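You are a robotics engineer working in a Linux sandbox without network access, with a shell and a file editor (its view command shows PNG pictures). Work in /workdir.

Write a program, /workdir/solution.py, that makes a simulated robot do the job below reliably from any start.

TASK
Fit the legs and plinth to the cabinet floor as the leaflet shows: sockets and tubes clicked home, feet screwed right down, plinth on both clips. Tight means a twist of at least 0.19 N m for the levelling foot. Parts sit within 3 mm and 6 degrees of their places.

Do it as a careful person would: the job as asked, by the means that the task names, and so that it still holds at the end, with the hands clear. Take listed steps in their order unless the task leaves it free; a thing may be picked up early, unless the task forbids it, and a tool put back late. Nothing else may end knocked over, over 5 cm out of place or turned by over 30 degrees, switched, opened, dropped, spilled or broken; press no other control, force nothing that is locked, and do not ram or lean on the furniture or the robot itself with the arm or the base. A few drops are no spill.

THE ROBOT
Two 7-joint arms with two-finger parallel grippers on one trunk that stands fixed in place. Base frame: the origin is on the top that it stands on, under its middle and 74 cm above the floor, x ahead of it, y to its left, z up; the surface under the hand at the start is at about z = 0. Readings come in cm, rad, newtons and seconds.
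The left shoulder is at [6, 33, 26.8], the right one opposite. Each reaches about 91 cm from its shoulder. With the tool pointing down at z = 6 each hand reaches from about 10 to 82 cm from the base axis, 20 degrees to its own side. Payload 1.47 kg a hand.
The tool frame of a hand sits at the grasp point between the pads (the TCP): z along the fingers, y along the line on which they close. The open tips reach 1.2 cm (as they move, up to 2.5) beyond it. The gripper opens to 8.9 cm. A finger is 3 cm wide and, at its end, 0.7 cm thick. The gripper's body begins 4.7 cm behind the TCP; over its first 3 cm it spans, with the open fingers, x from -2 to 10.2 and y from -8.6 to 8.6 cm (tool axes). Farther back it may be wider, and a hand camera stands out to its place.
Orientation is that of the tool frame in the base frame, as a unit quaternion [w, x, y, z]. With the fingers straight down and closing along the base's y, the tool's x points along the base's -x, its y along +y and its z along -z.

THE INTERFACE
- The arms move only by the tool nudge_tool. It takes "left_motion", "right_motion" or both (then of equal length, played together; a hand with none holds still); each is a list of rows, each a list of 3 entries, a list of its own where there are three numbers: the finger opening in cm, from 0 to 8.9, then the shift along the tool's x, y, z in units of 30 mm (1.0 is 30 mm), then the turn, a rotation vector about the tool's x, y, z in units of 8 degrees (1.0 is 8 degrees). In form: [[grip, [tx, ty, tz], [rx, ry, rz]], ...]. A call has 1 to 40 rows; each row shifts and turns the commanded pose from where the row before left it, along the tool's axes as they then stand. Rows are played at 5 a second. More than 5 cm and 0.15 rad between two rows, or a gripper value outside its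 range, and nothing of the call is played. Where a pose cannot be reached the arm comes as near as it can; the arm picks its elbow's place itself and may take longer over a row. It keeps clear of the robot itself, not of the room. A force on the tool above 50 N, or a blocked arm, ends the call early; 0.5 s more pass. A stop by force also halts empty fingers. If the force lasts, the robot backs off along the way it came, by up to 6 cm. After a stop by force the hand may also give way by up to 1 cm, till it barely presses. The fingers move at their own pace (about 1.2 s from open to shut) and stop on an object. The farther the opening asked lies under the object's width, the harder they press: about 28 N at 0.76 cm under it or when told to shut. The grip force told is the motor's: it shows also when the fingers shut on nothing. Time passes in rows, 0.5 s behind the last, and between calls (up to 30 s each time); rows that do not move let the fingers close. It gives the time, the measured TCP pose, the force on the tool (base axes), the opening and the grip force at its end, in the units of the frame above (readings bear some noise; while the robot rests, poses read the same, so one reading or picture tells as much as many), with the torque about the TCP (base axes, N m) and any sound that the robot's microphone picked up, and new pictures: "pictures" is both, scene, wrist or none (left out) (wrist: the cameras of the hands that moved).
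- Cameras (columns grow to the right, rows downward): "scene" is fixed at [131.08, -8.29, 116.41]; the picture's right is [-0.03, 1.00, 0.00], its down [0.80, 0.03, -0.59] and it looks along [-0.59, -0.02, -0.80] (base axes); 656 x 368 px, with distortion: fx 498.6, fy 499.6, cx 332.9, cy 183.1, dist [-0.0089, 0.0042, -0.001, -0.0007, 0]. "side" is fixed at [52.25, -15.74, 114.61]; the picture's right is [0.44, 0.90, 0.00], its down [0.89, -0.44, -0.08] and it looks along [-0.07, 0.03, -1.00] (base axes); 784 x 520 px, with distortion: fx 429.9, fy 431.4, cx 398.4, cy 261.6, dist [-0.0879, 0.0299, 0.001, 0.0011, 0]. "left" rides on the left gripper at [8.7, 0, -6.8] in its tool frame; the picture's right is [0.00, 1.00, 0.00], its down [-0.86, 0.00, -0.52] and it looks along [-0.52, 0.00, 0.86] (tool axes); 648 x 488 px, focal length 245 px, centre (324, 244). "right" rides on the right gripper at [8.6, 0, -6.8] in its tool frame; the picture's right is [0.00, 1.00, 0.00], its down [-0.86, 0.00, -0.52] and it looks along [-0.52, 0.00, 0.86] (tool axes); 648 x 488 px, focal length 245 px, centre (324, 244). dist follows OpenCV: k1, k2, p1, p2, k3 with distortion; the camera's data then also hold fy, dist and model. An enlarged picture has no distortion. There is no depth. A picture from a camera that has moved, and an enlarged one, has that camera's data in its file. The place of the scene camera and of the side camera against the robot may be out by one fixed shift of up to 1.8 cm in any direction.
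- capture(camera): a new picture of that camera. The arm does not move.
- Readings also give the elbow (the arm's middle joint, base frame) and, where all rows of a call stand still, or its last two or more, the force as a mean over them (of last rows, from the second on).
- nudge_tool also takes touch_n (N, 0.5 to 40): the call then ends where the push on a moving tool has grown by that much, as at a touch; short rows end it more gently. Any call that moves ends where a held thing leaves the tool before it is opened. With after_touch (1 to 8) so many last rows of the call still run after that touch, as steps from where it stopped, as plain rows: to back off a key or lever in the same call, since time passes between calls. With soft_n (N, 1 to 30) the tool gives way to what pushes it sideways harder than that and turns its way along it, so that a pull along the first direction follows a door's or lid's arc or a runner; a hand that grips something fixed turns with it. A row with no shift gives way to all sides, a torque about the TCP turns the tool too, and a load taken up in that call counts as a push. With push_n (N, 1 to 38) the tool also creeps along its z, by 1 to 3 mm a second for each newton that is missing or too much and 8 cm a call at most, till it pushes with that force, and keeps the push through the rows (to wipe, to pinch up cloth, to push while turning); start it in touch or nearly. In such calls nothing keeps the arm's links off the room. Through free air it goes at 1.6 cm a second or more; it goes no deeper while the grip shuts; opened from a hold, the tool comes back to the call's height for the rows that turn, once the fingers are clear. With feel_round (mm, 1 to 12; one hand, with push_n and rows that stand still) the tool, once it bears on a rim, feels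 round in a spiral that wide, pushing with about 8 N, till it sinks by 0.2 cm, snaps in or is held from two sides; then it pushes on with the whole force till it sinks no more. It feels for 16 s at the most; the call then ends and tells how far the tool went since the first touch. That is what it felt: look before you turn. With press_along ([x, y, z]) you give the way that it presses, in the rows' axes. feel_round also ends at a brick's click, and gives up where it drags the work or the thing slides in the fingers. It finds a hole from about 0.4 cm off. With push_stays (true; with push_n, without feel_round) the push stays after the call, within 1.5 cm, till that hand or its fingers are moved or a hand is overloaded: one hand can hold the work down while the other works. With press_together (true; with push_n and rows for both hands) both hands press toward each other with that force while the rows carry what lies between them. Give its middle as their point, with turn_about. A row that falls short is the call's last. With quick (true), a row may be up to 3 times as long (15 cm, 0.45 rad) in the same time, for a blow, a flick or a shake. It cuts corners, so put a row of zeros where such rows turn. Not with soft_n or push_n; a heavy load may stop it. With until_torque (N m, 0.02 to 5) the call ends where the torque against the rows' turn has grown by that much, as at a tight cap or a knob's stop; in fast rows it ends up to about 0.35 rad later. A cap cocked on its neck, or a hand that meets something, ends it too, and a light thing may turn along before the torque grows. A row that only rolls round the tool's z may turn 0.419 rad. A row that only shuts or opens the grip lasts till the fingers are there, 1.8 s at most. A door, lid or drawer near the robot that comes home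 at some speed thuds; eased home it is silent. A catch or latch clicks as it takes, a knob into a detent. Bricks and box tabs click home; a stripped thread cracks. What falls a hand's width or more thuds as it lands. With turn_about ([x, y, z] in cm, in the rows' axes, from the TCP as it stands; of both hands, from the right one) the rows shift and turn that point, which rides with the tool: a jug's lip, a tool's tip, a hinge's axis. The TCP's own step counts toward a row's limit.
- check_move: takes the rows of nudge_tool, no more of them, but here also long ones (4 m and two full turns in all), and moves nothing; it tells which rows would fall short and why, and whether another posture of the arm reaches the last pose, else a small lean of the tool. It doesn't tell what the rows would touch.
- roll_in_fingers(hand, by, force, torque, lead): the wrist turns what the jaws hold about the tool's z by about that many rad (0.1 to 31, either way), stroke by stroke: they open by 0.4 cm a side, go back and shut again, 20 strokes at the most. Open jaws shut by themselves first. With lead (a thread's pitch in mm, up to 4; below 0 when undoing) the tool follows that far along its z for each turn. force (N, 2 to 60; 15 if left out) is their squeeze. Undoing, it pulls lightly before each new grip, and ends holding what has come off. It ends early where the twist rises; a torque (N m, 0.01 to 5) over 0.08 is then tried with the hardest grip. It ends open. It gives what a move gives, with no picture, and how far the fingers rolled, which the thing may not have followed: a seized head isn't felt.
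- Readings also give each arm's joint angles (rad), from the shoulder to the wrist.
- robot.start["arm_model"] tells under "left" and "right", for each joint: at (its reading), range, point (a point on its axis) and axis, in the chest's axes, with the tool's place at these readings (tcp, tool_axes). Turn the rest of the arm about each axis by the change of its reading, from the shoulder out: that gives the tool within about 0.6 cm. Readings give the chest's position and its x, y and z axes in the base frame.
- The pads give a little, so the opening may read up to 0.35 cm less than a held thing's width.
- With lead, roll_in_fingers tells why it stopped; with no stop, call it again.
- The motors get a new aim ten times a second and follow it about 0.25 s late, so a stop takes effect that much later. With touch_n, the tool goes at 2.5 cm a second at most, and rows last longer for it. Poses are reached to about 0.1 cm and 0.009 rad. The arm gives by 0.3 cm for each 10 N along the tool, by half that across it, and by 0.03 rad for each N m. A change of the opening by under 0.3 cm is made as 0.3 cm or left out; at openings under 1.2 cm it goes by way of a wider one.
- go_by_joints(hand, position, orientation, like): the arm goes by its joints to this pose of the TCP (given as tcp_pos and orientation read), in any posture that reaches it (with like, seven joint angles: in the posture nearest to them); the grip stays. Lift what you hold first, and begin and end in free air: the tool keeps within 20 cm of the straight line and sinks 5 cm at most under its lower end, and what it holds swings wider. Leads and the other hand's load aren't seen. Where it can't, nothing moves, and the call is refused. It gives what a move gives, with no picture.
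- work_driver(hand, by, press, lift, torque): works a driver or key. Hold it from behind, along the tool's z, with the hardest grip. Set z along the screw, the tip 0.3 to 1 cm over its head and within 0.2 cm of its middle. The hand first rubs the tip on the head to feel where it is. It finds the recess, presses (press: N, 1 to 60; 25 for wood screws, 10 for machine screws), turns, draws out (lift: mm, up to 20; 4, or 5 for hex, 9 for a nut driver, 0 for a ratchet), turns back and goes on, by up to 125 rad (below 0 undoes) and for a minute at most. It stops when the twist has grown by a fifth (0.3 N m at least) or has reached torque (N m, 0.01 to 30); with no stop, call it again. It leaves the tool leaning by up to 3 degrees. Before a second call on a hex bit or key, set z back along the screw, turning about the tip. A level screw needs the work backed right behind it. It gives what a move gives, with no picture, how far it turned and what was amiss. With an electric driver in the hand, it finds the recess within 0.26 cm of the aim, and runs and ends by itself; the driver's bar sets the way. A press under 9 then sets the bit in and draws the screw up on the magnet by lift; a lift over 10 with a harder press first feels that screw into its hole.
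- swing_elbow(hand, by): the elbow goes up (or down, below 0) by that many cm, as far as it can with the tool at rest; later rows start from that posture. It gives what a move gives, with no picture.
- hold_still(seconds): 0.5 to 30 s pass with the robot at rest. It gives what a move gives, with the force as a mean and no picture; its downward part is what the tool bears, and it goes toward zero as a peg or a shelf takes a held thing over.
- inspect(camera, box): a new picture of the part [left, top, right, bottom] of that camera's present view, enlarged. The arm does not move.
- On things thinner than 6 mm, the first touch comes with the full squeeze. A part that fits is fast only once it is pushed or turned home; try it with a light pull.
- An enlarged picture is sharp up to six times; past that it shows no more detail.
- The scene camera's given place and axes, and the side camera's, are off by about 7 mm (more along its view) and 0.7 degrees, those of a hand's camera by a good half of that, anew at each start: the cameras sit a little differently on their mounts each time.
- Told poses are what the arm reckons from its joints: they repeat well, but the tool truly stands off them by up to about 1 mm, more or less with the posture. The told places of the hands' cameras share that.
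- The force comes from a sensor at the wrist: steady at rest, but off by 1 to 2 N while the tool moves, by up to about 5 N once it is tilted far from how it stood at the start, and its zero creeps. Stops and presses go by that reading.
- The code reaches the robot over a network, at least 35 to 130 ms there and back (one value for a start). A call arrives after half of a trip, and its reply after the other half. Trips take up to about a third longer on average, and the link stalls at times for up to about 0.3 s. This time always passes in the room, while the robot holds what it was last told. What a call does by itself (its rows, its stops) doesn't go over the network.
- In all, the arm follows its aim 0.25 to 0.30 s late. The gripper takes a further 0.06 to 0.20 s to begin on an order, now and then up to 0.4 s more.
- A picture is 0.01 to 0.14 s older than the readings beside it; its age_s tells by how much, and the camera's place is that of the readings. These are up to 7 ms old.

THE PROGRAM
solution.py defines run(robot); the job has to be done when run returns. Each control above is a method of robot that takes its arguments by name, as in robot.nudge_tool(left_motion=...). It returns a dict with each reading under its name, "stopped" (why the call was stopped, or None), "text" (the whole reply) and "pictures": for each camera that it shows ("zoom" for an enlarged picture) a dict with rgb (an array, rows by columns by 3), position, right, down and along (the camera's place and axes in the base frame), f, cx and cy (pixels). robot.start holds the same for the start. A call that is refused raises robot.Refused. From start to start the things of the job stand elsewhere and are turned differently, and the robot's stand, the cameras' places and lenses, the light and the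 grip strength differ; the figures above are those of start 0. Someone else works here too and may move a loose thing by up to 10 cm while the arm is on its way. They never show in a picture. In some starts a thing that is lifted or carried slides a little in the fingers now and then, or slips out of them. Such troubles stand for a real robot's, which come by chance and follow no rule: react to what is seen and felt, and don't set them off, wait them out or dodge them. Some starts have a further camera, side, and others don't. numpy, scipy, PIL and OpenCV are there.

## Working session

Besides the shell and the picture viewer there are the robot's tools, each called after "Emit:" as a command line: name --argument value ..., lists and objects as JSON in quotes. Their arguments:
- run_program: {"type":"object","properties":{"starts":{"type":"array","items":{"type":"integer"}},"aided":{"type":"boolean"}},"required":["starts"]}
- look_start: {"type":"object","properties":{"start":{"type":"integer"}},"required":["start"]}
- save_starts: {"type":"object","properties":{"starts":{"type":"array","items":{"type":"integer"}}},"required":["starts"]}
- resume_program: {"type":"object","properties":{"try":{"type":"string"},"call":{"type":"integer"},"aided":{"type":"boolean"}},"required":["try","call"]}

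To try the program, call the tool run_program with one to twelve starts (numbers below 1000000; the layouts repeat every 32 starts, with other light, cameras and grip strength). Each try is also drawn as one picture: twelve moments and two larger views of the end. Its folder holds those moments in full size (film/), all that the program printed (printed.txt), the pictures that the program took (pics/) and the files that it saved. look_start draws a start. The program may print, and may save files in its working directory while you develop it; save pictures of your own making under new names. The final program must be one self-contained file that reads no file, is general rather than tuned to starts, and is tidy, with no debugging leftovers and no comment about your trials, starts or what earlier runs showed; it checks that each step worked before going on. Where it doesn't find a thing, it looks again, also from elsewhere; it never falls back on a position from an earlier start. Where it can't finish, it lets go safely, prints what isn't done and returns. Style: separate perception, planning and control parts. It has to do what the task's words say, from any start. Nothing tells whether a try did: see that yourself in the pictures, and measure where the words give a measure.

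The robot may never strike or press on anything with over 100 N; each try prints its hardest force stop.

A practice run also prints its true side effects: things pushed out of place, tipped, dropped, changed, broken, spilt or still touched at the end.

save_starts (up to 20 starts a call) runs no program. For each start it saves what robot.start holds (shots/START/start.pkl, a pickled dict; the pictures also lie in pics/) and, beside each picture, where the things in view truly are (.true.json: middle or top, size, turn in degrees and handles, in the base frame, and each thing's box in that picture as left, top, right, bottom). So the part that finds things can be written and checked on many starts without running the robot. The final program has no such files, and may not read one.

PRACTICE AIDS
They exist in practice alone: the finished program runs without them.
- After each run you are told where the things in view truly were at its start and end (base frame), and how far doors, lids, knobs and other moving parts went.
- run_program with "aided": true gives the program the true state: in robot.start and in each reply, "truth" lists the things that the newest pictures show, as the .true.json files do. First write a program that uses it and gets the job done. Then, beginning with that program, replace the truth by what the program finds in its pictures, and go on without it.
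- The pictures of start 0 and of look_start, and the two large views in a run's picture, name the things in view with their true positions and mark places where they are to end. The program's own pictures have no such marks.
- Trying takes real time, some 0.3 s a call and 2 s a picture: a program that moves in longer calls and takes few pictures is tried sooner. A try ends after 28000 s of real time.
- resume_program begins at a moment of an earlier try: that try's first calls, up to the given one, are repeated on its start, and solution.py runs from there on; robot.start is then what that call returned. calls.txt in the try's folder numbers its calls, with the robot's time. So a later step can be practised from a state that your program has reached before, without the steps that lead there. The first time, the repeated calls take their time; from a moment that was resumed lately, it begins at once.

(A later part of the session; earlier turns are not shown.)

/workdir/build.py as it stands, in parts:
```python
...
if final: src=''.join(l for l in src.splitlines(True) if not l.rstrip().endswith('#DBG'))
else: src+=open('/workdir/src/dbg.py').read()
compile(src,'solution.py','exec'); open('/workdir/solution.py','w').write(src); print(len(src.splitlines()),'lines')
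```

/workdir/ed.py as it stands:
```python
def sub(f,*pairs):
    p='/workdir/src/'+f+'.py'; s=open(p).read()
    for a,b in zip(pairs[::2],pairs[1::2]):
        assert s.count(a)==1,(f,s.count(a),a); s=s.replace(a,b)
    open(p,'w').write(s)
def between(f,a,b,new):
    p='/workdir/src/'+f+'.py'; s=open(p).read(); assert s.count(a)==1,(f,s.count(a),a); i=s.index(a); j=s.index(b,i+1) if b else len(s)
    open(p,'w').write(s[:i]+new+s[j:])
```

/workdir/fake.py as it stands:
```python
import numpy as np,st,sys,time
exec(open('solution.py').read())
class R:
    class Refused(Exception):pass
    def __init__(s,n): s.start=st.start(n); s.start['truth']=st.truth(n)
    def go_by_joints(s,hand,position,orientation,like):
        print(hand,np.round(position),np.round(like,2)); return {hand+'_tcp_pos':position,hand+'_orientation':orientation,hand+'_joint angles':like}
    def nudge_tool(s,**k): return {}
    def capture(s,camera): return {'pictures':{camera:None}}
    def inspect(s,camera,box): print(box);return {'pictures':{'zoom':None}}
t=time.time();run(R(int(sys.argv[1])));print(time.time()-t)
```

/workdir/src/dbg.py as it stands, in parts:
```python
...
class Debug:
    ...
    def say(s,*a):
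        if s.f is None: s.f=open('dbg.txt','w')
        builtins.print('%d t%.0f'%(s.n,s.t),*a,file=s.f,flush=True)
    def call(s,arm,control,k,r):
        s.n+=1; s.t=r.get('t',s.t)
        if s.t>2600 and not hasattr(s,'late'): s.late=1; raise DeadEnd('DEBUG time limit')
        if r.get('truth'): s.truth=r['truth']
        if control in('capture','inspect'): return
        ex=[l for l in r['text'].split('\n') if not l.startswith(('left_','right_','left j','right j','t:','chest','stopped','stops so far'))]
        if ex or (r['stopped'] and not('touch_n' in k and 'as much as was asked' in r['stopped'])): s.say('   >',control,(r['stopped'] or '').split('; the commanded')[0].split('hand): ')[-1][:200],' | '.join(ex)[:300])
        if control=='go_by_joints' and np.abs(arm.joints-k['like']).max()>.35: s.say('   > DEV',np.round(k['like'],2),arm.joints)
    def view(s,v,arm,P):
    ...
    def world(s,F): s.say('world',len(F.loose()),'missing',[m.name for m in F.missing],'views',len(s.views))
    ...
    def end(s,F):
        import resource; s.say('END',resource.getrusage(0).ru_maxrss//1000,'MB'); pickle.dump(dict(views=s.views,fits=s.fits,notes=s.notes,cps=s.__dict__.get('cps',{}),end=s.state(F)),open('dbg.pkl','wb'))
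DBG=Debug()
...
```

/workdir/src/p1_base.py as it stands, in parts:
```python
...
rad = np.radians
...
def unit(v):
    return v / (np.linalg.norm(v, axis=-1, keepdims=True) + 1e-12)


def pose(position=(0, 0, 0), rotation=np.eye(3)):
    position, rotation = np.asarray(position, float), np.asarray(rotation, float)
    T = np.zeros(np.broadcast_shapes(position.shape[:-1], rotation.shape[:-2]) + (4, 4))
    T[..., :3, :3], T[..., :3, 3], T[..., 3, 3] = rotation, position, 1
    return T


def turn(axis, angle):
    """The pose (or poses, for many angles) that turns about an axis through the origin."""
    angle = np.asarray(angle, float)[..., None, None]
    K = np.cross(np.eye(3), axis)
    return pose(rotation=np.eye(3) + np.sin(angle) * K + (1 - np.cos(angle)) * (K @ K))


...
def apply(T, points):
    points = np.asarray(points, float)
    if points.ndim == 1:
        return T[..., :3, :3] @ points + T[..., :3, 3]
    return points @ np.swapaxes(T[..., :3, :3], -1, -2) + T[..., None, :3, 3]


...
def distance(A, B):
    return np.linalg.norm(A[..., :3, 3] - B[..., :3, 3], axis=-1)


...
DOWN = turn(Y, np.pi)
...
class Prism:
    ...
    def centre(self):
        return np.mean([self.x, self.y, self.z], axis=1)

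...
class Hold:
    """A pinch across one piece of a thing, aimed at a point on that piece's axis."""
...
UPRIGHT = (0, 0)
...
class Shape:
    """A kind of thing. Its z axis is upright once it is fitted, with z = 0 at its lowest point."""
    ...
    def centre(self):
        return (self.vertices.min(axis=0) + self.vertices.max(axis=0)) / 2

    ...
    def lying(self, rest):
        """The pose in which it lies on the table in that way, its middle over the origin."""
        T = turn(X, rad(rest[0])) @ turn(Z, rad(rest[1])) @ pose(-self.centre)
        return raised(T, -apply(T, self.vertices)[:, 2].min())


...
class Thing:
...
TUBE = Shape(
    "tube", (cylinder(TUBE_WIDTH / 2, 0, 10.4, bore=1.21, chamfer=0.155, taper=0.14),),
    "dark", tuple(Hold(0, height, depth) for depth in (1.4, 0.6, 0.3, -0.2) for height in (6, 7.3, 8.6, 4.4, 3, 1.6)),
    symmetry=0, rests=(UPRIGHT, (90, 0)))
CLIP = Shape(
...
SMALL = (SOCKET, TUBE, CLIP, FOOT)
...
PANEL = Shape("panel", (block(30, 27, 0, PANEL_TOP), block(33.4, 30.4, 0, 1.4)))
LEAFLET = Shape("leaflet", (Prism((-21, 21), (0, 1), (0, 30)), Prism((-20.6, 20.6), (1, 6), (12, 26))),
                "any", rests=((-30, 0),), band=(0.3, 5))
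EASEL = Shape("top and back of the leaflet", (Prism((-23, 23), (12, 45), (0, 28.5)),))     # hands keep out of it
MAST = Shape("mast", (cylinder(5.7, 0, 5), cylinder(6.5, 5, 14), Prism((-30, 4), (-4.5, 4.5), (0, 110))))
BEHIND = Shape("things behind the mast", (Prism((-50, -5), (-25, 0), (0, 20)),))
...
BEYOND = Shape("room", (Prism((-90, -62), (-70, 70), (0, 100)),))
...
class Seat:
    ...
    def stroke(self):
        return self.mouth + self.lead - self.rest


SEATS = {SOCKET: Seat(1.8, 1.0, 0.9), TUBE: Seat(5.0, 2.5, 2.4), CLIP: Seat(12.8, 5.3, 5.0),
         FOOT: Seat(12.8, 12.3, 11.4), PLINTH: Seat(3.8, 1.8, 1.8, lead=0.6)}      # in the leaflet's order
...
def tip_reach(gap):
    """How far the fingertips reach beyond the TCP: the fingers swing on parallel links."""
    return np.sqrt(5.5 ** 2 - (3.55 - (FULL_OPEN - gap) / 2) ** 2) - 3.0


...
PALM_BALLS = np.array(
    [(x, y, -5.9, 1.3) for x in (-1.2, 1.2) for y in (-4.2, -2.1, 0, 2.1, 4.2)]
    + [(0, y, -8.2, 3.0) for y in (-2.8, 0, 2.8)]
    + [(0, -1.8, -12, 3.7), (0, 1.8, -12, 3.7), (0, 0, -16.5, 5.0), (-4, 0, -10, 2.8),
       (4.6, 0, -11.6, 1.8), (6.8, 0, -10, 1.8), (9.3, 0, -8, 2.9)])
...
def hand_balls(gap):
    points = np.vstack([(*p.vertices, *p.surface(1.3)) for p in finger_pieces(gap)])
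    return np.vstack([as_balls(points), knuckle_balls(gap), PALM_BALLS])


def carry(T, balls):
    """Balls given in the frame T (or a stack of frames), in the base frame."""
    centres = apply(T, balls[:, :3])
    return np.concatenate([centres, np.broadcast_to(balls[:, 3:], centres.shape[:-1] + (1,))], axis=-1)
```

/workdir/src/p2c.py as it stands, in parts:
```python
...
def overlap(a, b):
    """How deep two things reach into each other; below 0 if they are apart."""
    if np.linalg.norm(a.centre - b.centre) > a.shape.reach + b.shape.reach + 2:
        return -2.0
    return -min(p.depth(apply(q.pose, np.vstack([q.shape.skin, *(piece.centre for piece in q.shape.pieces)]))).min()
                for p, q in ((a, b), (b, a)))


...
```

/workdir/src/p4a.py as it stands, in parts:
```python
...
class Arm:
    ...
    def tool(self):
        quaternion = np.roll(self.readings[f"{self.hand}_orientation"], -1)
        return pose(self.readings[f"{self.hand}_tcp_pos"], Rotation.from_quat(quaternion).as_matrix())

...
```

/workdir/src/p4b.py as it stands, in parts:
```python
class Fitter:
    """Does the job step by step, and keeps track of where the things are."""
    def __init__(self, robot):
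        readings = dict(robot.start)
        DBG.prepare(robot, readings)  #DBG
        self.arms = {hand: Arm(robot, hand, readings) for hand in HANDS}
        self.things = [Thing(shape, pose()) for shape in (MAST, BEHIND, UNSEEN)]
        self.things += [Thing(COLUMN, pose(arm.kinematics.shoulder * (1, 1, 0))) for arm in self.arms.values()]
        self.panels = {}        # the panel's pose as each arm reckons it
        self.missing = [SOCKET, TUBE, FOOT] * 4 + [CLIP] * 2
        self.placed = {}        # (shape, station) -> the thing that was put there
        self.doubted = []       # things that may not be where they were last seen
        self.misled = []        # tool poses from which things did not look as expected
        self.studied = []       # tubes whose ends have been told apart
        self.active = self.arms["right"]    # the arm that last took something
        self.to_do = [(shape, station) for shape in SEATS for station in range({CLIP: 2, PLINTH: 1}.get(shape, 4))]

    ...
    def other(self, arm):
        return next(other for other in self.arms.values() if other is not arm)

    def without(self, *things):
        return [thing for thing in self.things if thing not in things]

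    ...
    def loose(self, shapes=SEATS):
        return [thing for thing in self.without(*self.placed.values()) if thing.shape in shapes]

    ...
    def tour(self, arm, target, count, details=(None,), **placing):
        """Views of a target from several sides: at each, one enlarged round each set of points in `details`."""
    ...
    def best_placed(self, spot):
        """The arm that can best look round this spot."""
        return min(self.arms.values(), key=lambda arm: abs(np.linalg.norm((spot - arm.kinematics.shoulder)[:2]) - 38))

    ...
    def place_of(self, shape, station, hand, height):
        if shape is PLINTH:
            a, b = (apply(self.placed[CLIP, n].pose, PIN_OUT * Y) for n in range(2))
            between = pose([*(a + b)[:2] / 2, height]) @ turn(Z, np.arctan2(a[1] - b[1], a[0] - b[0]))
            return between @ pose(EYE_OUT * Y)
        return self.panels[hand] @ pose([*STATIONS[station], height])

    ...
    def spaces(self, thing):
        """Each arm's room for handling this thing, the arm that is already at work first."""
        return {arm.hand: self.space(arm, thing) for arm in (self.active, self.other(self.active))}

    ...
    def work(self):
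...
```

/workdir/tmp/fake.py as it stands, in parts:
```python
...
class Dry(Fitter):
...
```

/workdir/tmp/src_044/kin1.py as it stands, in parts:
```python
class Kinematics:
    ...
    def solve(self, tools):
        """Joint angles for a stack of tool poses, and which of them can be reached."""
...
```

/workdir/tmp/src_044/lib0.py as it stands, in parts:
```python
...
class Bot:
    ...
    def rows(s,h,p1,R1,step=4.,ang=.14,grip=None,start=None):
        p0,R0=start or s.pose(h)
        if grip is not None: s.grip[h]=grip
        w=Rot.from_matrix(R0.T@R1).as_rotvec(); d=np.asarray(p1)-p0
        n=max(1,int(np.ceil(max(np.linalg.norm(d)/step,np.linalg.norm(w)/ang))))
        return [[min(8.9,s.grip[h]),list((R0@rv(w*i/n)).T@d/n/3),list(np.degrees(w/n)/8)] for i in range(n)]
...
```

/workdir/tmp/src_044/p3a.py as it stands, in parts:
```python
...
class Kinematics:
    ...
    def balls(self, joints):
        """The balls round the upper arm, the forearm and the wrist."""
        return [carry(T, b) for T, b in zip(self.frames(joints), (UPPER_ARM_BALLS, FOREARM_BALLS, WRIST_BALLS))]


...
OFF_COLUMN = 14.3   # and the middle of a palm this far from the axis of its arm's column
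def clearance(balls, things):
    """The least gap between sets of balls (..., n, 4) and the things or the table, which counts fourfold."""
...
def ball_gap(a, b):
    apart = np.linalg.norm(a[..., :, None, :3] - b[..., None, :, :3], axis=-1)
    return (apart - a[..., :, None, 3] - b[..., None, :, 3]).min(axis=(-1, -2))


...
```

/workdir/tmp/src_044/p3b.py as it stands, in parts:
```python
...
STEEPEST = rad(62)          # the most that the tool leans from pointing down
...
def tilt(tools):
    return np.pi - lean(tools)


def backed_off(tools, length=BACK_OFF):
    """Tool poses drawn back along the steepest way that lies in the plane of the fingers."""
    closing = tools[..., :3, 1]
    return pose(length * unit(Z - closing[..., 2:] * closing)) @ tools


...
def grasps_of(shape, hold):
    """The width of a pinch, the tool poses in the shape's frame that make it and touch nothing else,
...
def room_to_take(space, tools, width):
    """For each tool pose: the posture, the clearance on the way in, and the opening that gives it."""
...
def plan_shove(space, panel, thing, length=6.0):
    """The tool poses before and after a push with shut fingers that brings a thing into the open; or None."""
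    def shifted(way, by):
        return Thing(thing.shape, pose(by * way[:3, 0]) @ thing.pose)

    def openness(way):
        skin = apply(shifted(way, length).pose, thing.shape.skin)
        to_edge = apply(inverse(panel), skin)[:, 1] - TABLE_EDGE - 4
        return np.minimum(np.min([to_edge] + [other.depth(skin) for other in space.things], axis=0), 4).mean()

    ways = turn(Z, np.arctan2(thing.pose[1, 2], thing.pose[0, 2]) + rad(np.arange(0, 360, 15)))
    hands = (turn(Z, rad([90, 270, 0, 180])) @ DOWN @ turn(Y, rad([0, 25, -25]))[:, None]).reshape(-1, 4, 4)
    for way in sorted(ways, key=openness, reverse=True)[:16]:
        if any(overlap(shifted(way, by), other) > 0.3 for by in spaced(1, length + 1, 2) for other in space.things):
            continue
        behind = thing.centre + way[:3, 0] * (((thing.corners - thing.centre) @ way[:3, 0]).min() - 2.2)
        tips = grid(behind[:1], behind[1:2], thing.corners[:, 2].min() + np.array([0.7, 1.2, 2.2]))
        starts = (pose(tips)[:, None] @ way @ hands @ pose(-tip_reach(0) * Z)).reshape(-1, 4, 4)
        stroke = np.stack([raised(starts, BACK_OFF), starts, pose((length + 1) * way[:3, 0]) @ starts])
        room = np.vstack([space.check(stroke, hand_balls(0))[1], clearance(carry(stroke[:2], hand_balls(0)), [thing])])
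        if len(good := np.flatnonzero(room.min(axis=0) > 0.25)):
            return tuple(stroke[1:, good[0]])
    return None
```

```bash
cd /workdir && cat tmp/fuzz.py; grep -n "def best_placed" -A 75 src/p4b.py | grep -n "DBG"; sed -n '/def best_placed/,/def forget/p;/def study_tube(/,/# ---- moving/p' src/p4b.py
```

```text
# dry run with random faults: looks for exceptions other than Setback
exec(open('/workdir/tmp/fake2.py').read().split("def one(seed)")[0])
import traceback
R=np.random.default_rng(0); K=[1]; STATE={}
def luck(p): return R.random()<p*K[0]
def slip(s):
    if s.load and luck(.012):
        t,s.load=s.load,None; set_gap(s,0)
        if t.shape in SMALL and t not in STATE['F'].placed.values(): STATE['fell']=t
        if t.shape is PLINTH: t.pose=t.pose.copy(); t.pose[2,3]=max(t.pose[2,3]-3,.4)
        raise Setback('the %s has left the fingers'%t.shape.name)
def swing(s,q,splits=0):
    if luck(.006): raise Refusal('refused')
    slip(s); put(s,q)
def move2(s,goal,step=2,touch=None):
    if luck(.002): raise Refusal('refused')
    if luck(.002): raise Setback('fell short')
    slip(s)
    if touch and luck(.03): return True
    return move(s,goal)
def grasp2(s,t,h,w):
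    if luck(.03): set_gap(s,0); raise Setback('shut on nothing')
    grasp(s,t,h,w)
def fit_resting(t,v,*a): return t,(0.1 if luck(.08) else .8)*bool(len(v))
fit_seated=fit_edges=fit_resting
def fit_seated(t,v,*a):
    if t.shape is CLIP and luck(.1): return Thing(CLIP,t.pose@turn(Z,R.choice([.2,-.5,1.5,3.]))),.8
    if t.shape is PLINTH and luck(.2): return Thing(PLINTH,t.pose@pose([R.choice([.2,1.5]),0,0])),.8
    return t,(0.1 if luck(.25) else .8)*bool(len(v))
def find_perched(*a): return None
class Survey:
    def __init__(s,v,frame,*a): s.v=v; s.frame=frame
    def allow_for(s,t): pass
    def find(s,wanted,known,fallen=False):
        F=STATE['F']; out=[]
        if wanted==[PLINTH]: return [] if luck(.2) else [Thing(PLINTH,F.of(PLINTH)[0].pose)]
        for sh in list(wanted):
            if luck(.15): continue
            for _ in range(60):
                p=np.array([R.choice([-1,1])*R.uniform(21,38),R.uniform(-15,20),0])
                n=Thing(sh,pose(apply(F.panels['right'],p))@turn(Z,R.uniform(0,7))@sh.lying(sh.rests[R.integers(len(sh.rests)) if luck(.3) else 0]))
                if min(gap(n,o) for o in known+out)>1.5: out.append(n); break
        return out
def call(s,control,**k):
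    slip(s); s.clicks+=not luck(.3)
    return dict(stopped=None if control!='roll_in_fingers' or luck(.1) else 'torque asked',text='')
Arm.swing=swing; Arm.move=move2; Arm.grasp=grasp2; Arm.call=call
del Dry.find_again
def click(s,t):
    a,T=s.go_over(t,2.8); a.move(raised(T,2))
    if luck(.05): s.reject(t,'did not click')
def screw(s,t):
    a,T=s.go_over(t,6.6); a.move(raised(T,2))
    if luck(.05): s.reject(t,'is not on its tube')
    if luck(.05): raise Setback('not tight')
Dry.click_home=click; Dry.screw_down=screw
def one(seed):
    global R
    OUT.clear(); t=time.time(); K[0]=0; d,F=shaken(seed); STATE['F']=F; R=np.random.default_rng(seed); K[0]=1; res='ok'
    skip=[0,8,10,14][seed%4]
    for sh,n in F.to_do[:skip]:
        x=F.loose([sh])[0]; x.pose=F.place_of(sh,n,'right',SEATS[sh].home); F.placed[sh,n]=x
    del F.to_do[:skip]
    try:
        try: F.work()
        except Setback as e: res='gave up %s: %s <- %s'%(F.to_do[0][0].name,e,[o[14:50] for o in OUT if o.startswith('Try')][-3:])
        F.withdraw()
    except Exception: res='CRASH '+traceback.format_exc(-3)[-700:]
    P(seed,'%.0fs'%(time.time()-t),sum(o.startswith('Try') for o in OUT),res,flush=True)
if __name__=='__main__':
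    with Pool(2) as p: p.map(one,range(int(sys.argv[1]),int(sys.argv[2])),1)
15:160-        DBG.search(self, views, middle)  #DBG
50:195-        DBG.say(" ends", tube.centre.round(), shares.round(2).tolist())  #DBG
58:203-            DBG.say(" MORE", shares.round(2).tolist())  #DBG
60:205-        DBG.maybe_flip(tube)  #DBG
    def best_placed(self, spot):
        """The arm that can best look round this spot."""
        return min(self.arms.values(), key=lambda arm: abs(np.linalg.norm((spot - arm.kinematics.shoulder)[:2]) - 38))

    def search(self, middle, radius=18.0):
        """Look round a place, and find anew all the small loose parts that are there."""
        arm = self.best_placed(middle)
        views = self.tour(arm, middle * (1, 1, 0) + 3 * Z, 5, span=30.0)
        if len(views) < 4:
            views += self.tour(self.other(arm), middle * (1, 1, 0), 4)
        for thing in self.loose(SMALL):
            if np.abs(thing.centre - middle)[:2].max() < radius:
                self.forget(thing)
        reach = np.full(2, radius + 8)
        DBG.search(self, views, middle)  #DBG
        self.note_parts(Survey(views, pose(middle * (1, 1, 0)), -reach, reach), fallen=True)

    def forget(self, thing):
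    def study_tube(self, tube, views):
        """Learn which end of a tube is the tapered one, from further views if these leave it in doubt."""
        ways, shares = tell_ends(tube, views, self.without(tube))
        DBG.say(" ends", tube.centre.round(), shares.round(2).tolist())  #DBG
        if len(shares) < 2 or shares.mean(axis=0).max() < 0.55:
            self.doubted = [tube]
            raise Setback("a tube is not where it was")
        favour = (0.2 if lean(tube.pose) < 0.5 else 0, 0)       # a tube that stands is most often the right way up
        if np.ptp(shares.sum(axis=0) + favour) < 0.2:
            views += self.tour(self.best_placed(tube.centre), tube.centre, 4, span=24.0, details=[tube.corners])
            ways, shares = tell_ends(tube, views, self.without(tube))
            DBG.say(" MORE", shares.round(2).tolist())  #DBG
        tube.pose = ways[np.argmax(shares.sum(axis=0) + favour)]
        DBG.maybe_flip(tube)  #DBG
        self.studied.append(tube)

    def study_tubes(self):
        """Look closely at the loose tubes, at those that lie near each other in one tour."""
        while tubes := [tube for tube in self.loose([TUBE]) if tube not in self.studied]:
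            tubes = [tube for tube in tubes if np.linalg.norm(tube.centre - tubes[0].centre) < 24]
            middle, outlines = np.mean([tube.centre for tube in tubes], axis=0), [tube.corners for tube in tubes]
            views = self.tour(self.best_placed(middle), middle, 3, span=28.0, details=outlines)
            for n, tube in enumerate(tubes):
                self.study_tube(tube, views[n::len(tubes)])

    # ---- moving parts
```

```bash
cd /workdir && cat tmp/fake2.py; python3 - <<'E'
from ed import *
sub('p4b','''    def best_placed(self, spot):
        """The arm that can best look round this spot."""
        return min(self.arms.values(), key=lambda arm: abs(np.linalg.norm((spot - arm.kinematics.shoulder)[:2]) - 38))
''','''    def look_round(self, spot, count, span, details=(None,)):
        """A tour by the better placed arm; if that gives too few views, by the other one, then from farther off."""
        arms = sorted(self.arms.values(), key=lambda arm: abs(np.hypot(*(spot - arm.kinematics.shoulder)[:2]) - 38))
        views = []
        for farther, arm in itertools.product((0, 12), arms):
            if len(views) < (count - 1) * len(details):
                views += self.tour(arm, spot, count, details, span=span + farther)
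        return views
''','''        arm = self.best_placed(middle)
        views = self.tour(arm, middle * (1, 1, 0) + 3 * Z, 5, span=30.0)
        if len(views) < 4:
            views += self.tour(self.other(arm), middle * (1, 1, 0), 4)
''','''        views = self.look_round(middle * (1, 1, 0) + 3 * Z, 5, 30.0)
''','''        if len(shares) < 2 or shares.mean(axis=0).max() < 0.55:
            self.doubted = [tube]
''','''        unclear = len(shares) < 2 or shares.mean(axis=0).max() < 0.55
        if unclear and not any(distance(pose(tube.centre), before) < 1.0 for before in self.misled):
            self.misled.append(pose(tube.centre))
            self.doubted = [tube]
''',"self.tour(self.best_placed(tube.centre), tube.centre, 4, span=24.0, details=[tube.corners])","self.look_round(tube.centre, 4, 24.0, [tube.corners])",
"self.tour(self.best_placed(middle), middle, 3, span=28.0, details=outlines)","self.look_round(middle, 3, 28.0, outlines)",
"# tool poses from which things did not look as expected","# poses at or from which things did not look as expected")
E
grep -n "def tell_ends" -A 6 src/*.py
```

```text
src=open('/workdir/tmp/fake.py').read().split("def one(d)")[0]; exec(src)
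RUNS=sorted(d.split('/')[-2] for d in glob.glob('/workdir/runs/0[23][05679]_*/dbg.pkl') if d.split('/')[-2][:3]>='025')
def gap(a,b): return min(p.depth(apply(q.pose,q.shape.skin)).min() for p,q in((a,b),(b,a)))
def shaken(seed):
    rng=np.random.default_rng(seed)
    while True:
        d=RUNS[rng.integers(len(RUNS))]
        try: F=world(d)
        except Exception: continue
        if not F.missing and not F.placed: break
    Pn=F.panels['right']
    for t in F.loose(SMALL):
        for _ in range(30):
            c=t.centre*(1,1,0); n=Thing(t.shape,pose(c+[*rng.normal(0,2.5,2),0])@turn(Z,rng.uniform(0,7))@pose(-c)@t.pose)
            if min(gap(n,o) for o in F.without(t))>1.2 and apply(inverse(Pn),n.corners)[:,1].min()>-19.5: t.pose=n.pose; break
    return d,F
def one(seed):
    OUT.clear(); t=time.time(); d,F=shaken(seed)
    try: F.work()
    except Setback as e: OUT.insert(0,'FAIL %s %s'%(e,[(x.centre.round().tolist(),round(np.degrees(heading(x.pose)))) for x in F.loose([F.to_do[0][0]])]))
    O=[o for o in OUT if not o.startswith('staged')]
    if O or len(OUT)>4: P(seed,d,'%.0fs'%(time.time()-t),len(OUT)-len(O),' | '.join(O[:4]),flush=True)
if __name__=='__main__':
    with Pool(2) as p: p.map(one,range(int(sys.argv[1]),int(sys.argv[2])),1)
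src/p2b.py:172:def tell_ends(tube, views, others):
src/p2b.py-173-    """A tube clicks in only with its tapered end. Gives its pose as it is and end for end, and how well each fits."""
src/p2b.py-174-    ways = [tube.pose, end_for_end(tube)]
src/p2b.py-175-    return ways, np.array([[fit_resting(Thing(TUBE, way), [view], others, 0.4)[1] for way in ways] for view in views])
```

```bash
cd /workdir && ls tmp/*.py | tr '\n' ' '; python3 - <<'E'
s=open('src/dbg.py').read()
s=s.replace("        if control=='go_by_joints' and np.abs","        if control=='go_by_joints':\n            e=dict(call=s.n,hand=arm.hand,start=s.__dict__.setdefault('last',{}).get(arm.hand),like=np.array(k['like']),end=arm.joints,dt=s.t-t0,stopped=r['stopped']); s.__dict__.setdefault('swings',[]).append(e)\n            if r['stopped'] and 'left the tool' not in r['stopped']: s.say('   > SWING',e['start'],e['like'].round(3),e['end'],e['dt'],arm.tool[:3,3])\n        s.__dict__.setdefault('last',{})[arm.hand]=arm.joints\n        if control=='go_by_joints' and np.abs")
s=s.replace("s.n+=1; s.t=r.get('t',s.t)","s.n+=1; t0=s.t; s.t=r.get('t',s.t)")
s=s.replace("dict(views=s.views,","dict(swings=s.__dict__.get('swings'),views=s.views,")
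open('src/dbg.py','w').write(s)
E
python3 build.py
cat > tmp/rolled.py <<'E'
# dry run: the last tube has rolled against something; rolled.py a b
exec(open('/workdir/tmp/fake2.py').read().split("def one(seed)")[0])
RUNS=sorted(d.split('/')[-2] for d in glob.glob('/workdir/runs/050_*/dbg.pkl'))
def setup(seed):
    rng=np.random.default_rng(seed); d=RUNS[seed%len(RUNS)]; F=world(d); Pn=F.panels['right']
    last=rng.integers(4)
    for sh,n in list(F.to_do[:8]):
        if (sh,n)!=(TUBE,last):
            x=F.loose([sh])[0]; x.pose=F.place_of(sh,n,'right',SEATS[sh].home); F.placed[sh,n]=x; F.to_do.remove((sh,n))
    del F.to_do[1:]
    t=F.loose([TUBE])[0]; solid=[o for o in F.without(t) if o.shape not in (EASEL,BEYOND,BEHIND,MAST)]+[Thing(Shape('m',MAST.pieces[:1]),pose())]
    while True:
        p=apply(Pn,[rng.uniform(-25,25),rng.uniform(-5,26),0]); T=pose(p)@turn(Z,rng.uniform(0,7)); L=TUBE.lying((90,0))
        if max(overlap(Thing(TUBE,T@L),o) for o in solid)>0: continue
        for s in np.arange(0,35,.25):
            n=Thing(TUBE,T@pose(s*X)@L)
            hit=[o for o in solid if overlap(n,o)>-.1]
            if hit: break
        if hit and hit[0].shape not in SMALL and (hit[0].shape is not PANEL or rng.random()<.1): t.pose=n.pose; return d,F,t,hit[0]
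def shove(s,thing):
    for hand, space in s.spaces(thing).items():
        if stroke := plan_shove(space, s.panels[hand], thing):
            r=Fitter.shove(s,thing); thing.pose=pose(unit((stroke[1]-stroke[0])[:3,3])*5.5)@thing.pose; s.doubted=[]; OUT.append('shoved'); return r
    return False
Dry.shove=shove
def one(seed):
    OUT.clear(); t0=time.time(); d,F,t,hit=setup(seed); c=t.centre.round(); z=t.pose[:2,2].round(1); res='ok'
    try: F.work()
    except Setback as e: res='FAIL'
    P(seed,res,hit.shape.name,c[:2],z,'%.0fs'%(time.time()-t0),' | '.join(o[:60] for o in OUT[:4]),flush=True)
if __name__=='__main__':
    with Pool(2) as p: p.map(one,range(int(sys.argv[1]),int(sys.argv[2])),1)
E
timeout 550 python3 tmp/rolled.py 0 40
```

```text
tmp/a.py tmp/b.py tmp/c1.py tmp/c98.py tmp/col.py tmp/cov.py tmp/d1.py tmp/d2.py tmp/d3.py tmp/d4.py tmp/drops.py tmp/e.py tmp/e297.py tmp/edge.py tmp/ends2.py tmp/ends3.py tmp/f3.py tmp/f4.py tmp/f5.py tmp/fake.py tmp/fake2.py tmp/fake3.py tmp/final_033.py tmp/final_044.py tmp/final_052.py tmp/fuzz.py tmp/g1.py tmp/gone.py tmp/gone2.py tmp/h.py tmp/h2.py tmp/h3.py tmp/h4.py tmp/hook_gap.py tmp/ins.py tmp/k369.py tmp/lint.py tmp/mast.py tmp/mate.py tmp/mate2.py tmp/mkends.py tmp/off.py tmp/off2.py tmp/p5.py tmp/ph.py tmp/pl.py tmp/pl2.py tmp/pl3.py tmp/pv.py tmp/rt.py tmp/s12.py tmp/s3.py tmp/s4.py tmp/s5.py tmp/s6.py tmp/sc.py tmp/seated.py tmp/seated2.py tmp/seated3.py tmp/selfhit.py tmp/sim.py tmp/spot.py tmp/tail.py tmp/tidy.py tmp/v.py tmp/v1.py tmp/v2.py 2336 lines
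1 ok leaflet [ 19. -34.] [-0.9 -0.4] 21s staged tube
2 ok leaflet [ 24. -22.] [-1.   0.2] 2s 
```

```bash
cd /workdir && pkill -f rolled.py; nproc; cat > tmp/r1.py <<'E'
import faulthandler; faulthandler.dump_traceback_later(60,exit=True)
exec(open('/workdir/tmp/rolled.py').read().split("if __name__")[0])
d,F,t,hit=setup(int(sys.argv[1])); P(d,t.centre,t.pose[:3,2],hit.shape.name,flush=True)
def print(*a): P(*a,flush=True)
F.work(); P(OUT)
E
python3 tmp/r1.py 0 2>&1 | head -20 & python3 tmp/r1.py 3 2>&1 | head -20; wait
```

```text
2
050_start325 [  9.41 -25.53   1.55] [-0.74  0.68  0.  ] column
Trying again: no tube can be taken where it lies.
Timeout (0:01:00)!
Thread 0x00007f0426ec0780 (most recent call first):
  File "/workdir/src/p3a.py", line 68 in clearance
  File "/workdir/src/p3a.py", line 91 in room_at
  File "/workdir/src/p3a.py", line 104 in check
  File "/workdir/src/p3b.py", line 65 in room_to_take
  File "/workdir/src/p3b.py", line 119 in plan_transfer
  File "/workdir/src/p3b.py", line 192 in plan_staging
  File "/workdir/src/p4b.py", line 440 in stage
  File "<string>", line 31 in stage
  File "/workdir/src/p4b.py", line 480 in make_way
  File "/workdir/src/p4b.py", line 516 in choose
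  File "/workdir/src/p4b.py", line 522 in bring
  File "/workdir/src/p4b.py", line 690 in fit
  File "/workdir/src/p4b.py", line 750 in work
  File "/workdir/tmp/r1.py", line 5 in <module>
050_start320 [  8.37 -25.48   1.55] [-0.89  0.45  0.  ] column
Trying again: no tube can be taken where it lies.
Timeout (0:01:00)!
Thread 0x00007f728d6ba780 (most recent call first):
  File "/workdir/src/p3b.py", line 115 in plan_transfer
  File "/workdir/src/p3b.py", line 192 in plan_staging
  File "/workdir/src/p4b.py", line 440 in stage
  File "<string>", line 31 in stage
  File "/workdir/src/p4b.py", line 480 in make_way
  File "/workdir/src/p4b.py", line 516 in choose
  File "/workdir/src/p4b.py", line 522 in bring
  File "/workdir/src/p4b.py", line 690 in fit
  File "/workdir/src/p4b.py", line 750 in work
  File "/workdir/tmp/r1.py", line 5 in <module>
```

```bash
cd /workdir && python3 - <<'E'
from ed import *
sub('p1_base',"    symmetry=0, rests=(UPRIGHT, (90, 0)))","    symmetry=0, rests=(UPRIGHT, (90, 0)),\n    makeshifts=tuple(Hold(0, height, depth) for depth in (1.1, 0.4) for height in (9.8, 0.6, 10.7, -0.3)))")
E
cat > tmp/r2.py <<'E'
exec(open('/workdir/tmp/rolled.py').read().split("if __name__")[0])
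def takes(F,t,holds):
    out={}
    for hand,sp in F.spaces(t).items():
        n=0;best=-9
        for h in holds:
            w,G,_=grasps_of(t.shape,h); T=t.pose@G; T=T[(tilt(T)<STEEPEST)&(np.abs(T[:,2,1])<.6)]
            if len(T): r=room_to_take(sp,T,w)[1]; n+=(r>.12).sum(); best=max(best,r.max())
        out[hand]=(int(n),round(float(best),1))
    return out
def one(seed):
    d,F,t,hit=setup(seed); P(seed,hit.shape.name,t.centre[:2].round(),t.pose[:2,2].round(1),takes(F,t,TUBE.holds),takes(F,t,TUBE.makeshifts),flush=True)
if __name__=='__main__':
    with Pool(2) as p: p.map(one,range(int(sys.argv[1]),int(sys.argv[2])),1)
E
timeout 500 python3 tmp/r2.py 0 50
```

```text
0 column [  8. -25.] [-0.9  0.4] {'right': (0, -0.0), 'left': (0, -1.4)} {'right': (0, -0.1), 'left': (0, -0.8)}
1 leaflet [ 19. -34.] [-0.9 -0.4] {'right': (33, 1.0), 'left': (8, 1.0)} {'right': (24, 1.0), 'left': (2, 0.5)}
3 column [  9. -26.] [-0.7  0.7] {'right': (0, -0.0), 'left': (0, -1.5)} {'right': (0, -0.0), 'left': (0, -1.5)}
2 leaflet [ 24. -22.] [-1.   0.2] {'right': (136, 1.0), 'left': (26, 0.5)} {'right': (38, 1.0), 'left': (3, 0.3)}
4 leaflet [ 36. -38.] [-0.6  0.8] {'right': (0, -0.0), 'left': (0, -0.0)} {'right': (0, -0.0), 'left': (0, -0.0)}
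5 panel [ 56. -24.] [0.3 1. ] {'right': (335, 1.0), 'left': (55, 1.0)} {'right': (0, 0.1), 'left': (0, 0.1)}
7 leaflet [ 23. -27.] [-1.   0.2] {'right': (72, 1.0), 'left': (3, 0.5)} {'right': (14, 0.9), 'left': (0, -0.0)}
6 panel [23. -6.] [-0. -1.] {'right': (436, 1.0), 'left': (238, 1.0)} {'right': (126, 1.0), 'left': (82, 1.0)}
8 column [10. 25.] [0.5 0.9] {'right': (2, 0.2), 'left': (5, 0.2)} {'right': (0, -0.1), 'left': (0, -0.0)}
10 m [  2. -10.] [0.5 0.9] {'right': (0, 0.1), 'left': (0, -0.8)} {'right': (0, -0.0), 'left': (0, -0.8)}
9 panel [ 55. -28.] [-0.3  1. ] {'right': (582, 1.0), 'left': (102, 1.0)} {'right': (137, 1.0), 'left': (7, 0.5)}
12 m [ 5. -8.] [0.3 1. ] {'right': (16, 0.7), 'left': (0, -0.1)} {'right': (2, 0.5), 'left': (0, -0.3)}
11 leaflet [ 38. -43.] [-0.9  0.4] {'right': (271, 1.0), 'left': (0, -1.2)} {'right': (66, 1.0), 'left': (0, -1.5)}
14 rack [ 73. -26.] [-0.2 -1. ] {'right': (171, 1.0), 'left': (0, -1.5)} {'right': (63, 1.0), 'left': (0, -1.5)}
13 leaflet [ 38. -40.] [-0.3  0.9] {'right': (356, 1.0), 'left': (5, 0.5)} {'right': (21, 0.5), 'left': (0, -0.1)}
15 column [  7. -23.] [-0.7  0.7] {'right': (6, 0.2), 'left': (0, -1.5)} {'right': (1, 0.5), 'left': (0, -1.5)}
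16 leaflet [ 31. -29.] [-1.  0.] {'right': (136, 1.0), 'left': (18, 0.7)} {'right': (78, 1.0), 'left': (10, 1.0)}
17 leaflet [ 28. -24.] [-0.5 -0.8] {'right': (432, 1.0), 'left': (237, 1.0)} {'right': (84, 1.0), 'left': (48, 1.0)}
18 column [10. 24.] [0.5 0.9] {'right': (2, 0.2), 'left': (8, 0.5)} {'right': (0, -0.1), 'left': (0, -0.0)}
19 m [ 7. -5.] [0.1 1. ] {'right': (20, 1.0), 'left': (1, 0.2)} {'right': (12, 1.0), 'left': (0, -0.0)}
20 m [ 7. -6.] [0. 1.] {'right': (44, 1.0), 'left': (6, 0.2)} {'right': (15, 1.0), 'left': (0, -0.1)}
21 leaflet [ 40. -43.] [-1. -0.] {'right': (293, 1.0), 'left': (0, -0.2)} {'right': (77, 1.0), 'left': (0, -1.5)}
22 leaflet [ 31. -25.] [-0.5  0.9] {'right': (245, 1.0), 'left': (62, 0.7)} {'right': (102, 1.0), 'left': (24, 1.0)}
23 leaflet [ 40. -44.] [-0.6  0.8] {'right': (17, 0.2), 'left': (0, -0.1)} {'right': (8, 0.2), 'left': (0, -0.1)}
24 leaflet [ 28. -27.] [-0.9  0.5] {'right': (118, 0.9), 'left': (12, 0.5)} {'right': (102, 1.0), 'left': (4, 0.9)}
25 m [ 8. -1.] [0.6 0.8] {'right': (68, 1.0), 'left': (77, 1.0)} {'right': (20, 1.0), 'left': (19, 1.0)}
27 column [ 10. -25.] [-0.7  0.7] {'right': (0, -0.0), 'left': (0, -1.5)} {'right': (0, -0.0), 'left': (0, -1.5)}
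26 m [10.  3.] [0.7 0.7] {'right': (154, 1.0), 'left': (191, 1.0)} {'right': (28, 1.0), 'left': (45, 1.0)}
29 m [10. -0.] [0.8 0.6] {'right': (160, 1.0), 'left': (180, 1.0)} {'right': (31, 1.0), 'left': (37, 1.0)}
28 panel [23. -3.] [ 0.2 -1. ] {'right': (355, 1.0), 'left': (180, 1.0)} {'right': (211, 1.0), 'left': (139, 1.0)}
30 m [ 5. -5.] [0.8 0.7] {'right': (0, 0.0), 'left': (0, 0.0)} {'right': (1, 0.4), 'left': (0, -0.0)}
31 leaflet [ 25. -33.] [-1.  -0.2] {'right': (184, 1.0), 'left': (13, 0.5)} {'right': (67, 1.0), 'left': (0, -0.0)}
33 panel [ 54. -23.] [0.7 0.7] {'right': (127, 0.8), 'left': (0, -0.0)} {'right': (40, 0.8), 'left': (0, -0.0)}
32 panel [22. -4.] [ 0.9 -0.4] {'right': (390, 1.0), 'left': (331, 1.0)} {'right': (85, 1.0), 'left': (65, 1.0)}
35 column [  4. -22.] [-0.8  0.7] {'right': (4, 0.2), 'left': (0, -1.5)} {'right': (0, -0.1), 'left': (0, -1.5)}
34 m [ 6. -4.] [0.7 0.7] {'right': (6, 0.5), 'left': (10, 0.5)} {'right': (10, 0.5), 'left': (13, 0.5)}
36 column [ 17. -29.] [-1.   0.3] {'right': (34, 1.0), 'left': (0, -0.0)} {'right': (6, 0.5), 'left': (0, -0.1)}
37 leaflet [ 27. -27.] [-0.8 -0.6] {'right': (165, 1.0), 'left': (81, 1.0)} {'right': (53, 1.0), 'left': (9, 1.0)}
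38 column [-4. 25.] [0.6 0.8] {'right': (0, -1.5), 'left': (114, 1.0)} {'right': (0, -1.5), 'left': (18, 1.0)}
40 m [10.  6.] [0.7 0.7] {'right': (148, 1.0), 'left': (185, 1.0)} {'right': (24, 1.0), 'left': (46, 1.0)}
39 leaflet [ 29. -27.] [-0.1  1. ] {'right': (534, 1.0), 'left': (64, 1.0)} {'right': (102, 1.0), 'left': (16, 1.0)}
41 m [ 8. -2.] [0.7 0.7] {'right': (54, 1.0), 'left': (64, 1.0)} {'right': (17, 1.0), 'left': (21, 1.0)}
42 leaflet [ 35. -24.] [-1.  -0.2] {'right': (412, 1.0), 'left': (238, 1.0)} {'right': (64, 1.0), 'left': (35, 1.0)}
43 rack [ 71. -29.] [-0.4 -0.9] {'right': (146, 1.0), 'left': (0, -1.5)} {'right': (63, 1.0), 'left': (0, -1.5)}
44 m [10. -5.] [-0.5  0.9] {'right': (133, 1.0), 'left': (24, 0.7)} {'right': (33, 1.0), 'left': (6, 0.5)}
45 leaflet [ 29. -18.] [-0.9 -0.3] {'right': (320, 1.0), 'left': (325, 1.0)} {'right': (49, 1.0), 'left': (52, 0.6)}
47 column [  4. -22.] [-0.7  0.7] {'right': (2, 0.2), 'left': (0, -1.5)} {'right': (0, -0.1), 'left': (0, -1.5)}
46 panel [27.  2.] [-0.7 -0.8] {'right': (160, 0.9), 'left': (48, 0.4)} {'right': (46, 0.9), 'left': (6, 0.5)}
49 column [ 11. -27.] [-0.7  0.7] {'right': (0, -0.4), 'left': (0, -1.5)} {'right': (0, -0.2), 'left': (0, -1.5)}
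48 leaflet [ 21. -22.] [-0.8  0.6] {'right': (263, 1.0), 'left': (5, 0.5)} {'right': (36, 1.0), 'left': (0, -0.1)}
```

```bash
cd /workdir && cat tmp/col.py | head -30; cat > tmp/r3.py <<'E'
exec(open('/workdir/tmp/rolled.py').read().split("if __name__")[0])
for seed in (0,3,27,49,4,10):
    d,F,t,hit=setup(seed); P(seed,t.centre,t.pose[:2,2])
    sp=F.spaces(t)['right']; K=sp.kinematics; rows=[]
    for h in TUBE.holds+TUBE.makeshifts:
        w,G,_=grasps_of(TUBE,h); T=t.pose@G; T=T[tilt(T)<STEEPEST]
        if not len(T): continue
        r=np.minimum(clearance(carry(T,hand_balls(w+.5)),sp.things),clearance(carry(T,hand_balls(w)),[])); T=T[r>.12]
        if not len(T): continue
        up=clearance(carry(backed_off(T,3.5),hand_balls(w+.5)),sp.things)
        J,ok=K.solve(T); upper,fore,wrist=K.balls(J)
        arm={o.shape.name:clearance(np.hstack([upper,fore,wrist]),[o]) for o in sp.things if o.shape in (MAST,BEHIND,LEAFLET)}
        bulk=np.concatenate([wrist,carry(T,PALM_BALLS[::-4])],axis=1); own=ball_gap(bulk,upper)
        folded=np.linalg.norm((apply(T,-7*Z)-K.shoulder)[:,:2],axis=1)-OFF_COLUMN
        for i in np.flatnonzero(ok):
            v=dict(up=up[i],own=own[i],folded=folded[i],**{k[:5]:a[i] for k,a in arm.items()})
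            rows.append((min(v.values()),h.height,h.depth,T[i,:3,2].round(2),{k:round(float(x),1) for k,x in v.items() if x<.2}))
    rows.sort(key=lambda r:-r[0])
    for r in rows[:4]: P('   ',*r[1:])
E
python3 tmp/r3.py
```

```text
exec(open('/workdir/dev.py').read())
L=Log('034_start98'); V=[L.view(i) for i in range(74,79)]
col=[Thing(SH[a],b) for a,b in L.d['end']['things'] if a=='column'][0]; print(col.pose[:3,3])
for r in (4.2,4.4,4.6,4.8,5.0):
    t,s=fit_edges(Thing(Shape('c',(cylinder(r,2,14),),symmetry=0),col.pose),V,[],freedoms_of(COLUMN,(X,Y)),0.3); print(r,round(s,2),t.pose[:2,3])
for r in (6.1,6.3,6.5):
  for h in (0.6,1.0):
    t,s=fit_edges(Thing(Shape('c',(cylinder(r,0,h),cylinder(4.5,h,15)),symmetry=0),col.pose),V,[],freedoms_of(COLUMN,(X,Y)),0.3); print(r,h,round(s,2),t.pose[:2,3])
t=Thing(Shape('c',(cylinder(6.3,0,.8),cylinder(4.6,.8,15.5),Prism((-11,-4),(-2.5,2.5),(1.5,6)))),col.pose)
ims=[draw(v,[t],t,420,mask=False) for v in V[:5:2]]
mont(ims,'tmp/m.png',3,1)
0 [  8.37 -25.48   1.55] [-0.89  0.45]
    7.3 -0.2 [ 0.31 -0.49 -0.81] {'folded': -0.9, 'mast': -0.8, 'thing': -1.2}
    1.6 -0.2 [-0.58 -0.04 -0.81] {'folded': -1.4}
    1.6 -0.2 [-0.58 -0.04 -0.81] {'folded': -1.4}
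    6 -0.2 [ 0.31 -0.49 -0.81] {'folded': -1.6, 'mast': -0.2, 'thing': -0.1}
3 [  9.41 -25.53   1.55] [-0.74  0.68]
    8.6 0.3 [ 0.27 -0.45 -0.85] {'folded': -0.3, 'mast': -0.7}
    8.6 -0.2 [ 0.27 -0.45 -0.85] {'folded': -0.1, 'mast': -0.9}
    6 -0.2 [ 0.35 -0.51 -0.78] {'folded': -1.3, 'mast': -1.1, 'thing': -0.1}
    6 -0.2 [ 0.35 -0.51 -0.78] {'folded': -1.3, 'mast': -1.1, 'thing': -0.1}
27 [  9.63 -25.39   1.55] [-0.68  0.73]
    8.6 0.3 [-0.37 -0.34 -0.87] {'folded': -0.3}
    8.6 0.3 [-0.37 -0.34 -0.87] {'folded': -0.3}
    7.3 -0.2 [ 0.23 -0.47 -0.85] {'folded': -0.6, 'mast': -0.8}
    7.3 -0.2 [ 0.23 -0.47 -0.85] {'folded': -0.6, 'mast': -0.8}
49 [ 10.79 -26.71   1.55] [-0.74  0.67]
    9.8 0.4 [ 0.27 -0.45 -0.85] {'folded': -0.8, 'mast': -0.1}
    9.8 0.4 [ 0.27 -0.45 -0.85] {'folded': -0.8, 'mast': -0.1}
    8.6 -0.2 [ 0.36 -0.51 -0.78] {'folded': -0.7, 'mast': -1.5, 'thing': -0.8}
    8.6 -0.2 [ 0.36 -0.51 -0.78] {'folded': -0.7, 'mast': -1.5, 'thing': -0.8}
4 [ 35.91 -37.8    1.55] [-0.62  0.79]
10 [ 2.34 -9.54  1.55] [0.49 0.87]
    1.6 0.3 [-0.41 -0.06 -0.91] {}
    3 0.3 [-0.41 -0.06 -0.91] {}
```

```bash
cd /workdir && python3 - <<'E'
from ed import *
sub('p1_base',"    symmetry=0, rests=(UPRIGHT, (90, 0)),\n    makeshifts=tuple(Hold(0, height, depth) for depth in (1.1, 0.4) for height in (9.8, 0.6, 10.7, -0.3)))","    symmetry=0, rests=(UPRIGHT, (90, 0)))")
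E
sed -n '/^def plan_shove/,$p' src/p3b.py > tmp/old_shove.py
python3 - <<'E'
from ed import *
sub('p3b','''    hands = (turn(Z, rad([90, 270, 0, 180])) @ DOWN @ turn(Y, rad([0, 25, -25]))[:, None]).reshape(-1, 4, 4)
''','''    slant, toward, roll = rad(sorted(itertools.product((0, 25, 40, 55), range(0, 360, 30), (90, 270, 360, 540)))).T
    hands = turn(Z, toward) @ turn(Y, slant) @ turn(Z, roll - toward) @ DOWN
''')
E
cat > tmp/r4.py <<'E'
exec(open('/workdir/tmp/r2.py').read().split("def one(seed)")[0])
def one(seed):
    d,F,t,hit=setup(seed); log=[]
    for n in range(4):
        k=takes(F,t,TUBE.holds)
        if sum(v[0] for v in k.values()): break
        t0=time.time()
        for hand,sp in F.spaces(t).items():
            if s:=plan_shove(sp,F.panels[hand],t): break
        if not s: log.append('NO SHOVE %s %s'%(t.centre[:2].round(),t.pose[:2,2].round(1))); break
        w=unit((s[1]-s[0])[:3,3]); log.append('%s %s %s way %s z %s y %s h %.1f %.0fs'%(t.centre[:2].round(),t.pose[:2,2].round(1),hand,w[:2].round(1),s[0][:3,2].round(1),s[0][:3,1].round(1),apply(s[0],tip_reach(0)*Z)[2],time.time()-t0)); t.pose=pose(5.5*w)@t.pose
    if log: P(seed,hit.shape.name,'\n    '.join(log),k,flush=True)
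if __name__=='__main__':
    with Pool(2) as p: p.map(one,range(int(sys.argv[1]),int(sys.argv[2])),1)
E
timeout 550 python3 tmp/r4.py 0 120
```

```text
0 column [  8. -25.] [-0.9  0.4] right way [-0.7  0.7] z [-0.5 -0.6 -0.6] y [-0.4 -0.4  0.8] h 2.2 1s {'right': (5, 0.2), 'left': (0, -1.5)}
3 column [  9. -26.] [-0.7  0.7] right way [-0.5  0.8] z [-0.7 -0.4 -0.6] y [-0.5 -0.3  0.8] h 1.2 1s {'right': (10, 0.7), 'left': (0, -1.5)}
4 leaflet NO SHOVE [ 36. -38.] [-0.6  0.8] {'right': (0, -0.0), 'left': (0, -0.0)}
10 m NO SHOVE [  2. -10.] [0.5 0.9] {'right': (0, 0.1), 'left': (0, -0.8)}
27 column [ 10. -25.] [-0.7  0.7] right way [-0.7  0.7] z [-0.6 -0.6 -0.6] y [ 0.4  0.4 -0.8] h 0.7 2s {'right': (7, 0.3), 'left': (0, -1.5)}
30 m [ 5. -5.] [0.8 0.7] right way [-0.6 -0.8] z [-0.5  0.4 -0.8] y [ 0.6 -0.4 -0.6] h 0.7 4s
    [  2. -10.] [0.8 0.7] right way [0.6 0.8] z [-0.8  0.1 -0.6] y [-0.5  0.5  0.7] h 1.2 4s
    [ 5. -5.] [0.8 0.7] right way [-0.6 -0.8] z [-0.5  0.4 -0.8] y [ 0.6 -0.4 -0.6] h 0.7 4s
    [  2. -10.] [0.8 0.7] right way [0.6 0.8] z [-0.8  0.1 -0.6] y [-0.5  0.5  0.7] h 1.2 3s {'right': (0, -0.0), 'left': (0, -0.0)}
49 column [ 11. -27.] [-0.7  0.7] right way [-0.5  0.8] z [-0.7 -0.4 -0.6] y [ 0.5  0.3 -0.8] h 0.7 1s {'right': (7, 0.2), 'left': (0, -1.5)}
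78 column [11. 27.] [0.8 0.6] right way [-0.4 -0.9] z [-0.8  0.3 -0.6] y [ 0.5 -0.2 -0.8] h 0.7 3s {'right': (1, 0.2), 'left': (29, 1.0)}
81 m [ 7. -2.] [0.3 1. ] right way [-0. -1.] z [-0.6  0.  -0.8] y [ 0.8 -0.  -0.6] h 0.7 4s {'right': (38, 1.0), 'left': (2, 0.2)}
105 m [6. 4.] [-0.4  0.9] right way [-0.1  1. ] z [-0.6 -0.1 -0.8] y [-0.8 -0.1  0.6] h 0.7 3s {'right': (7, 0.2), 'left': (26, 0.7)}
```

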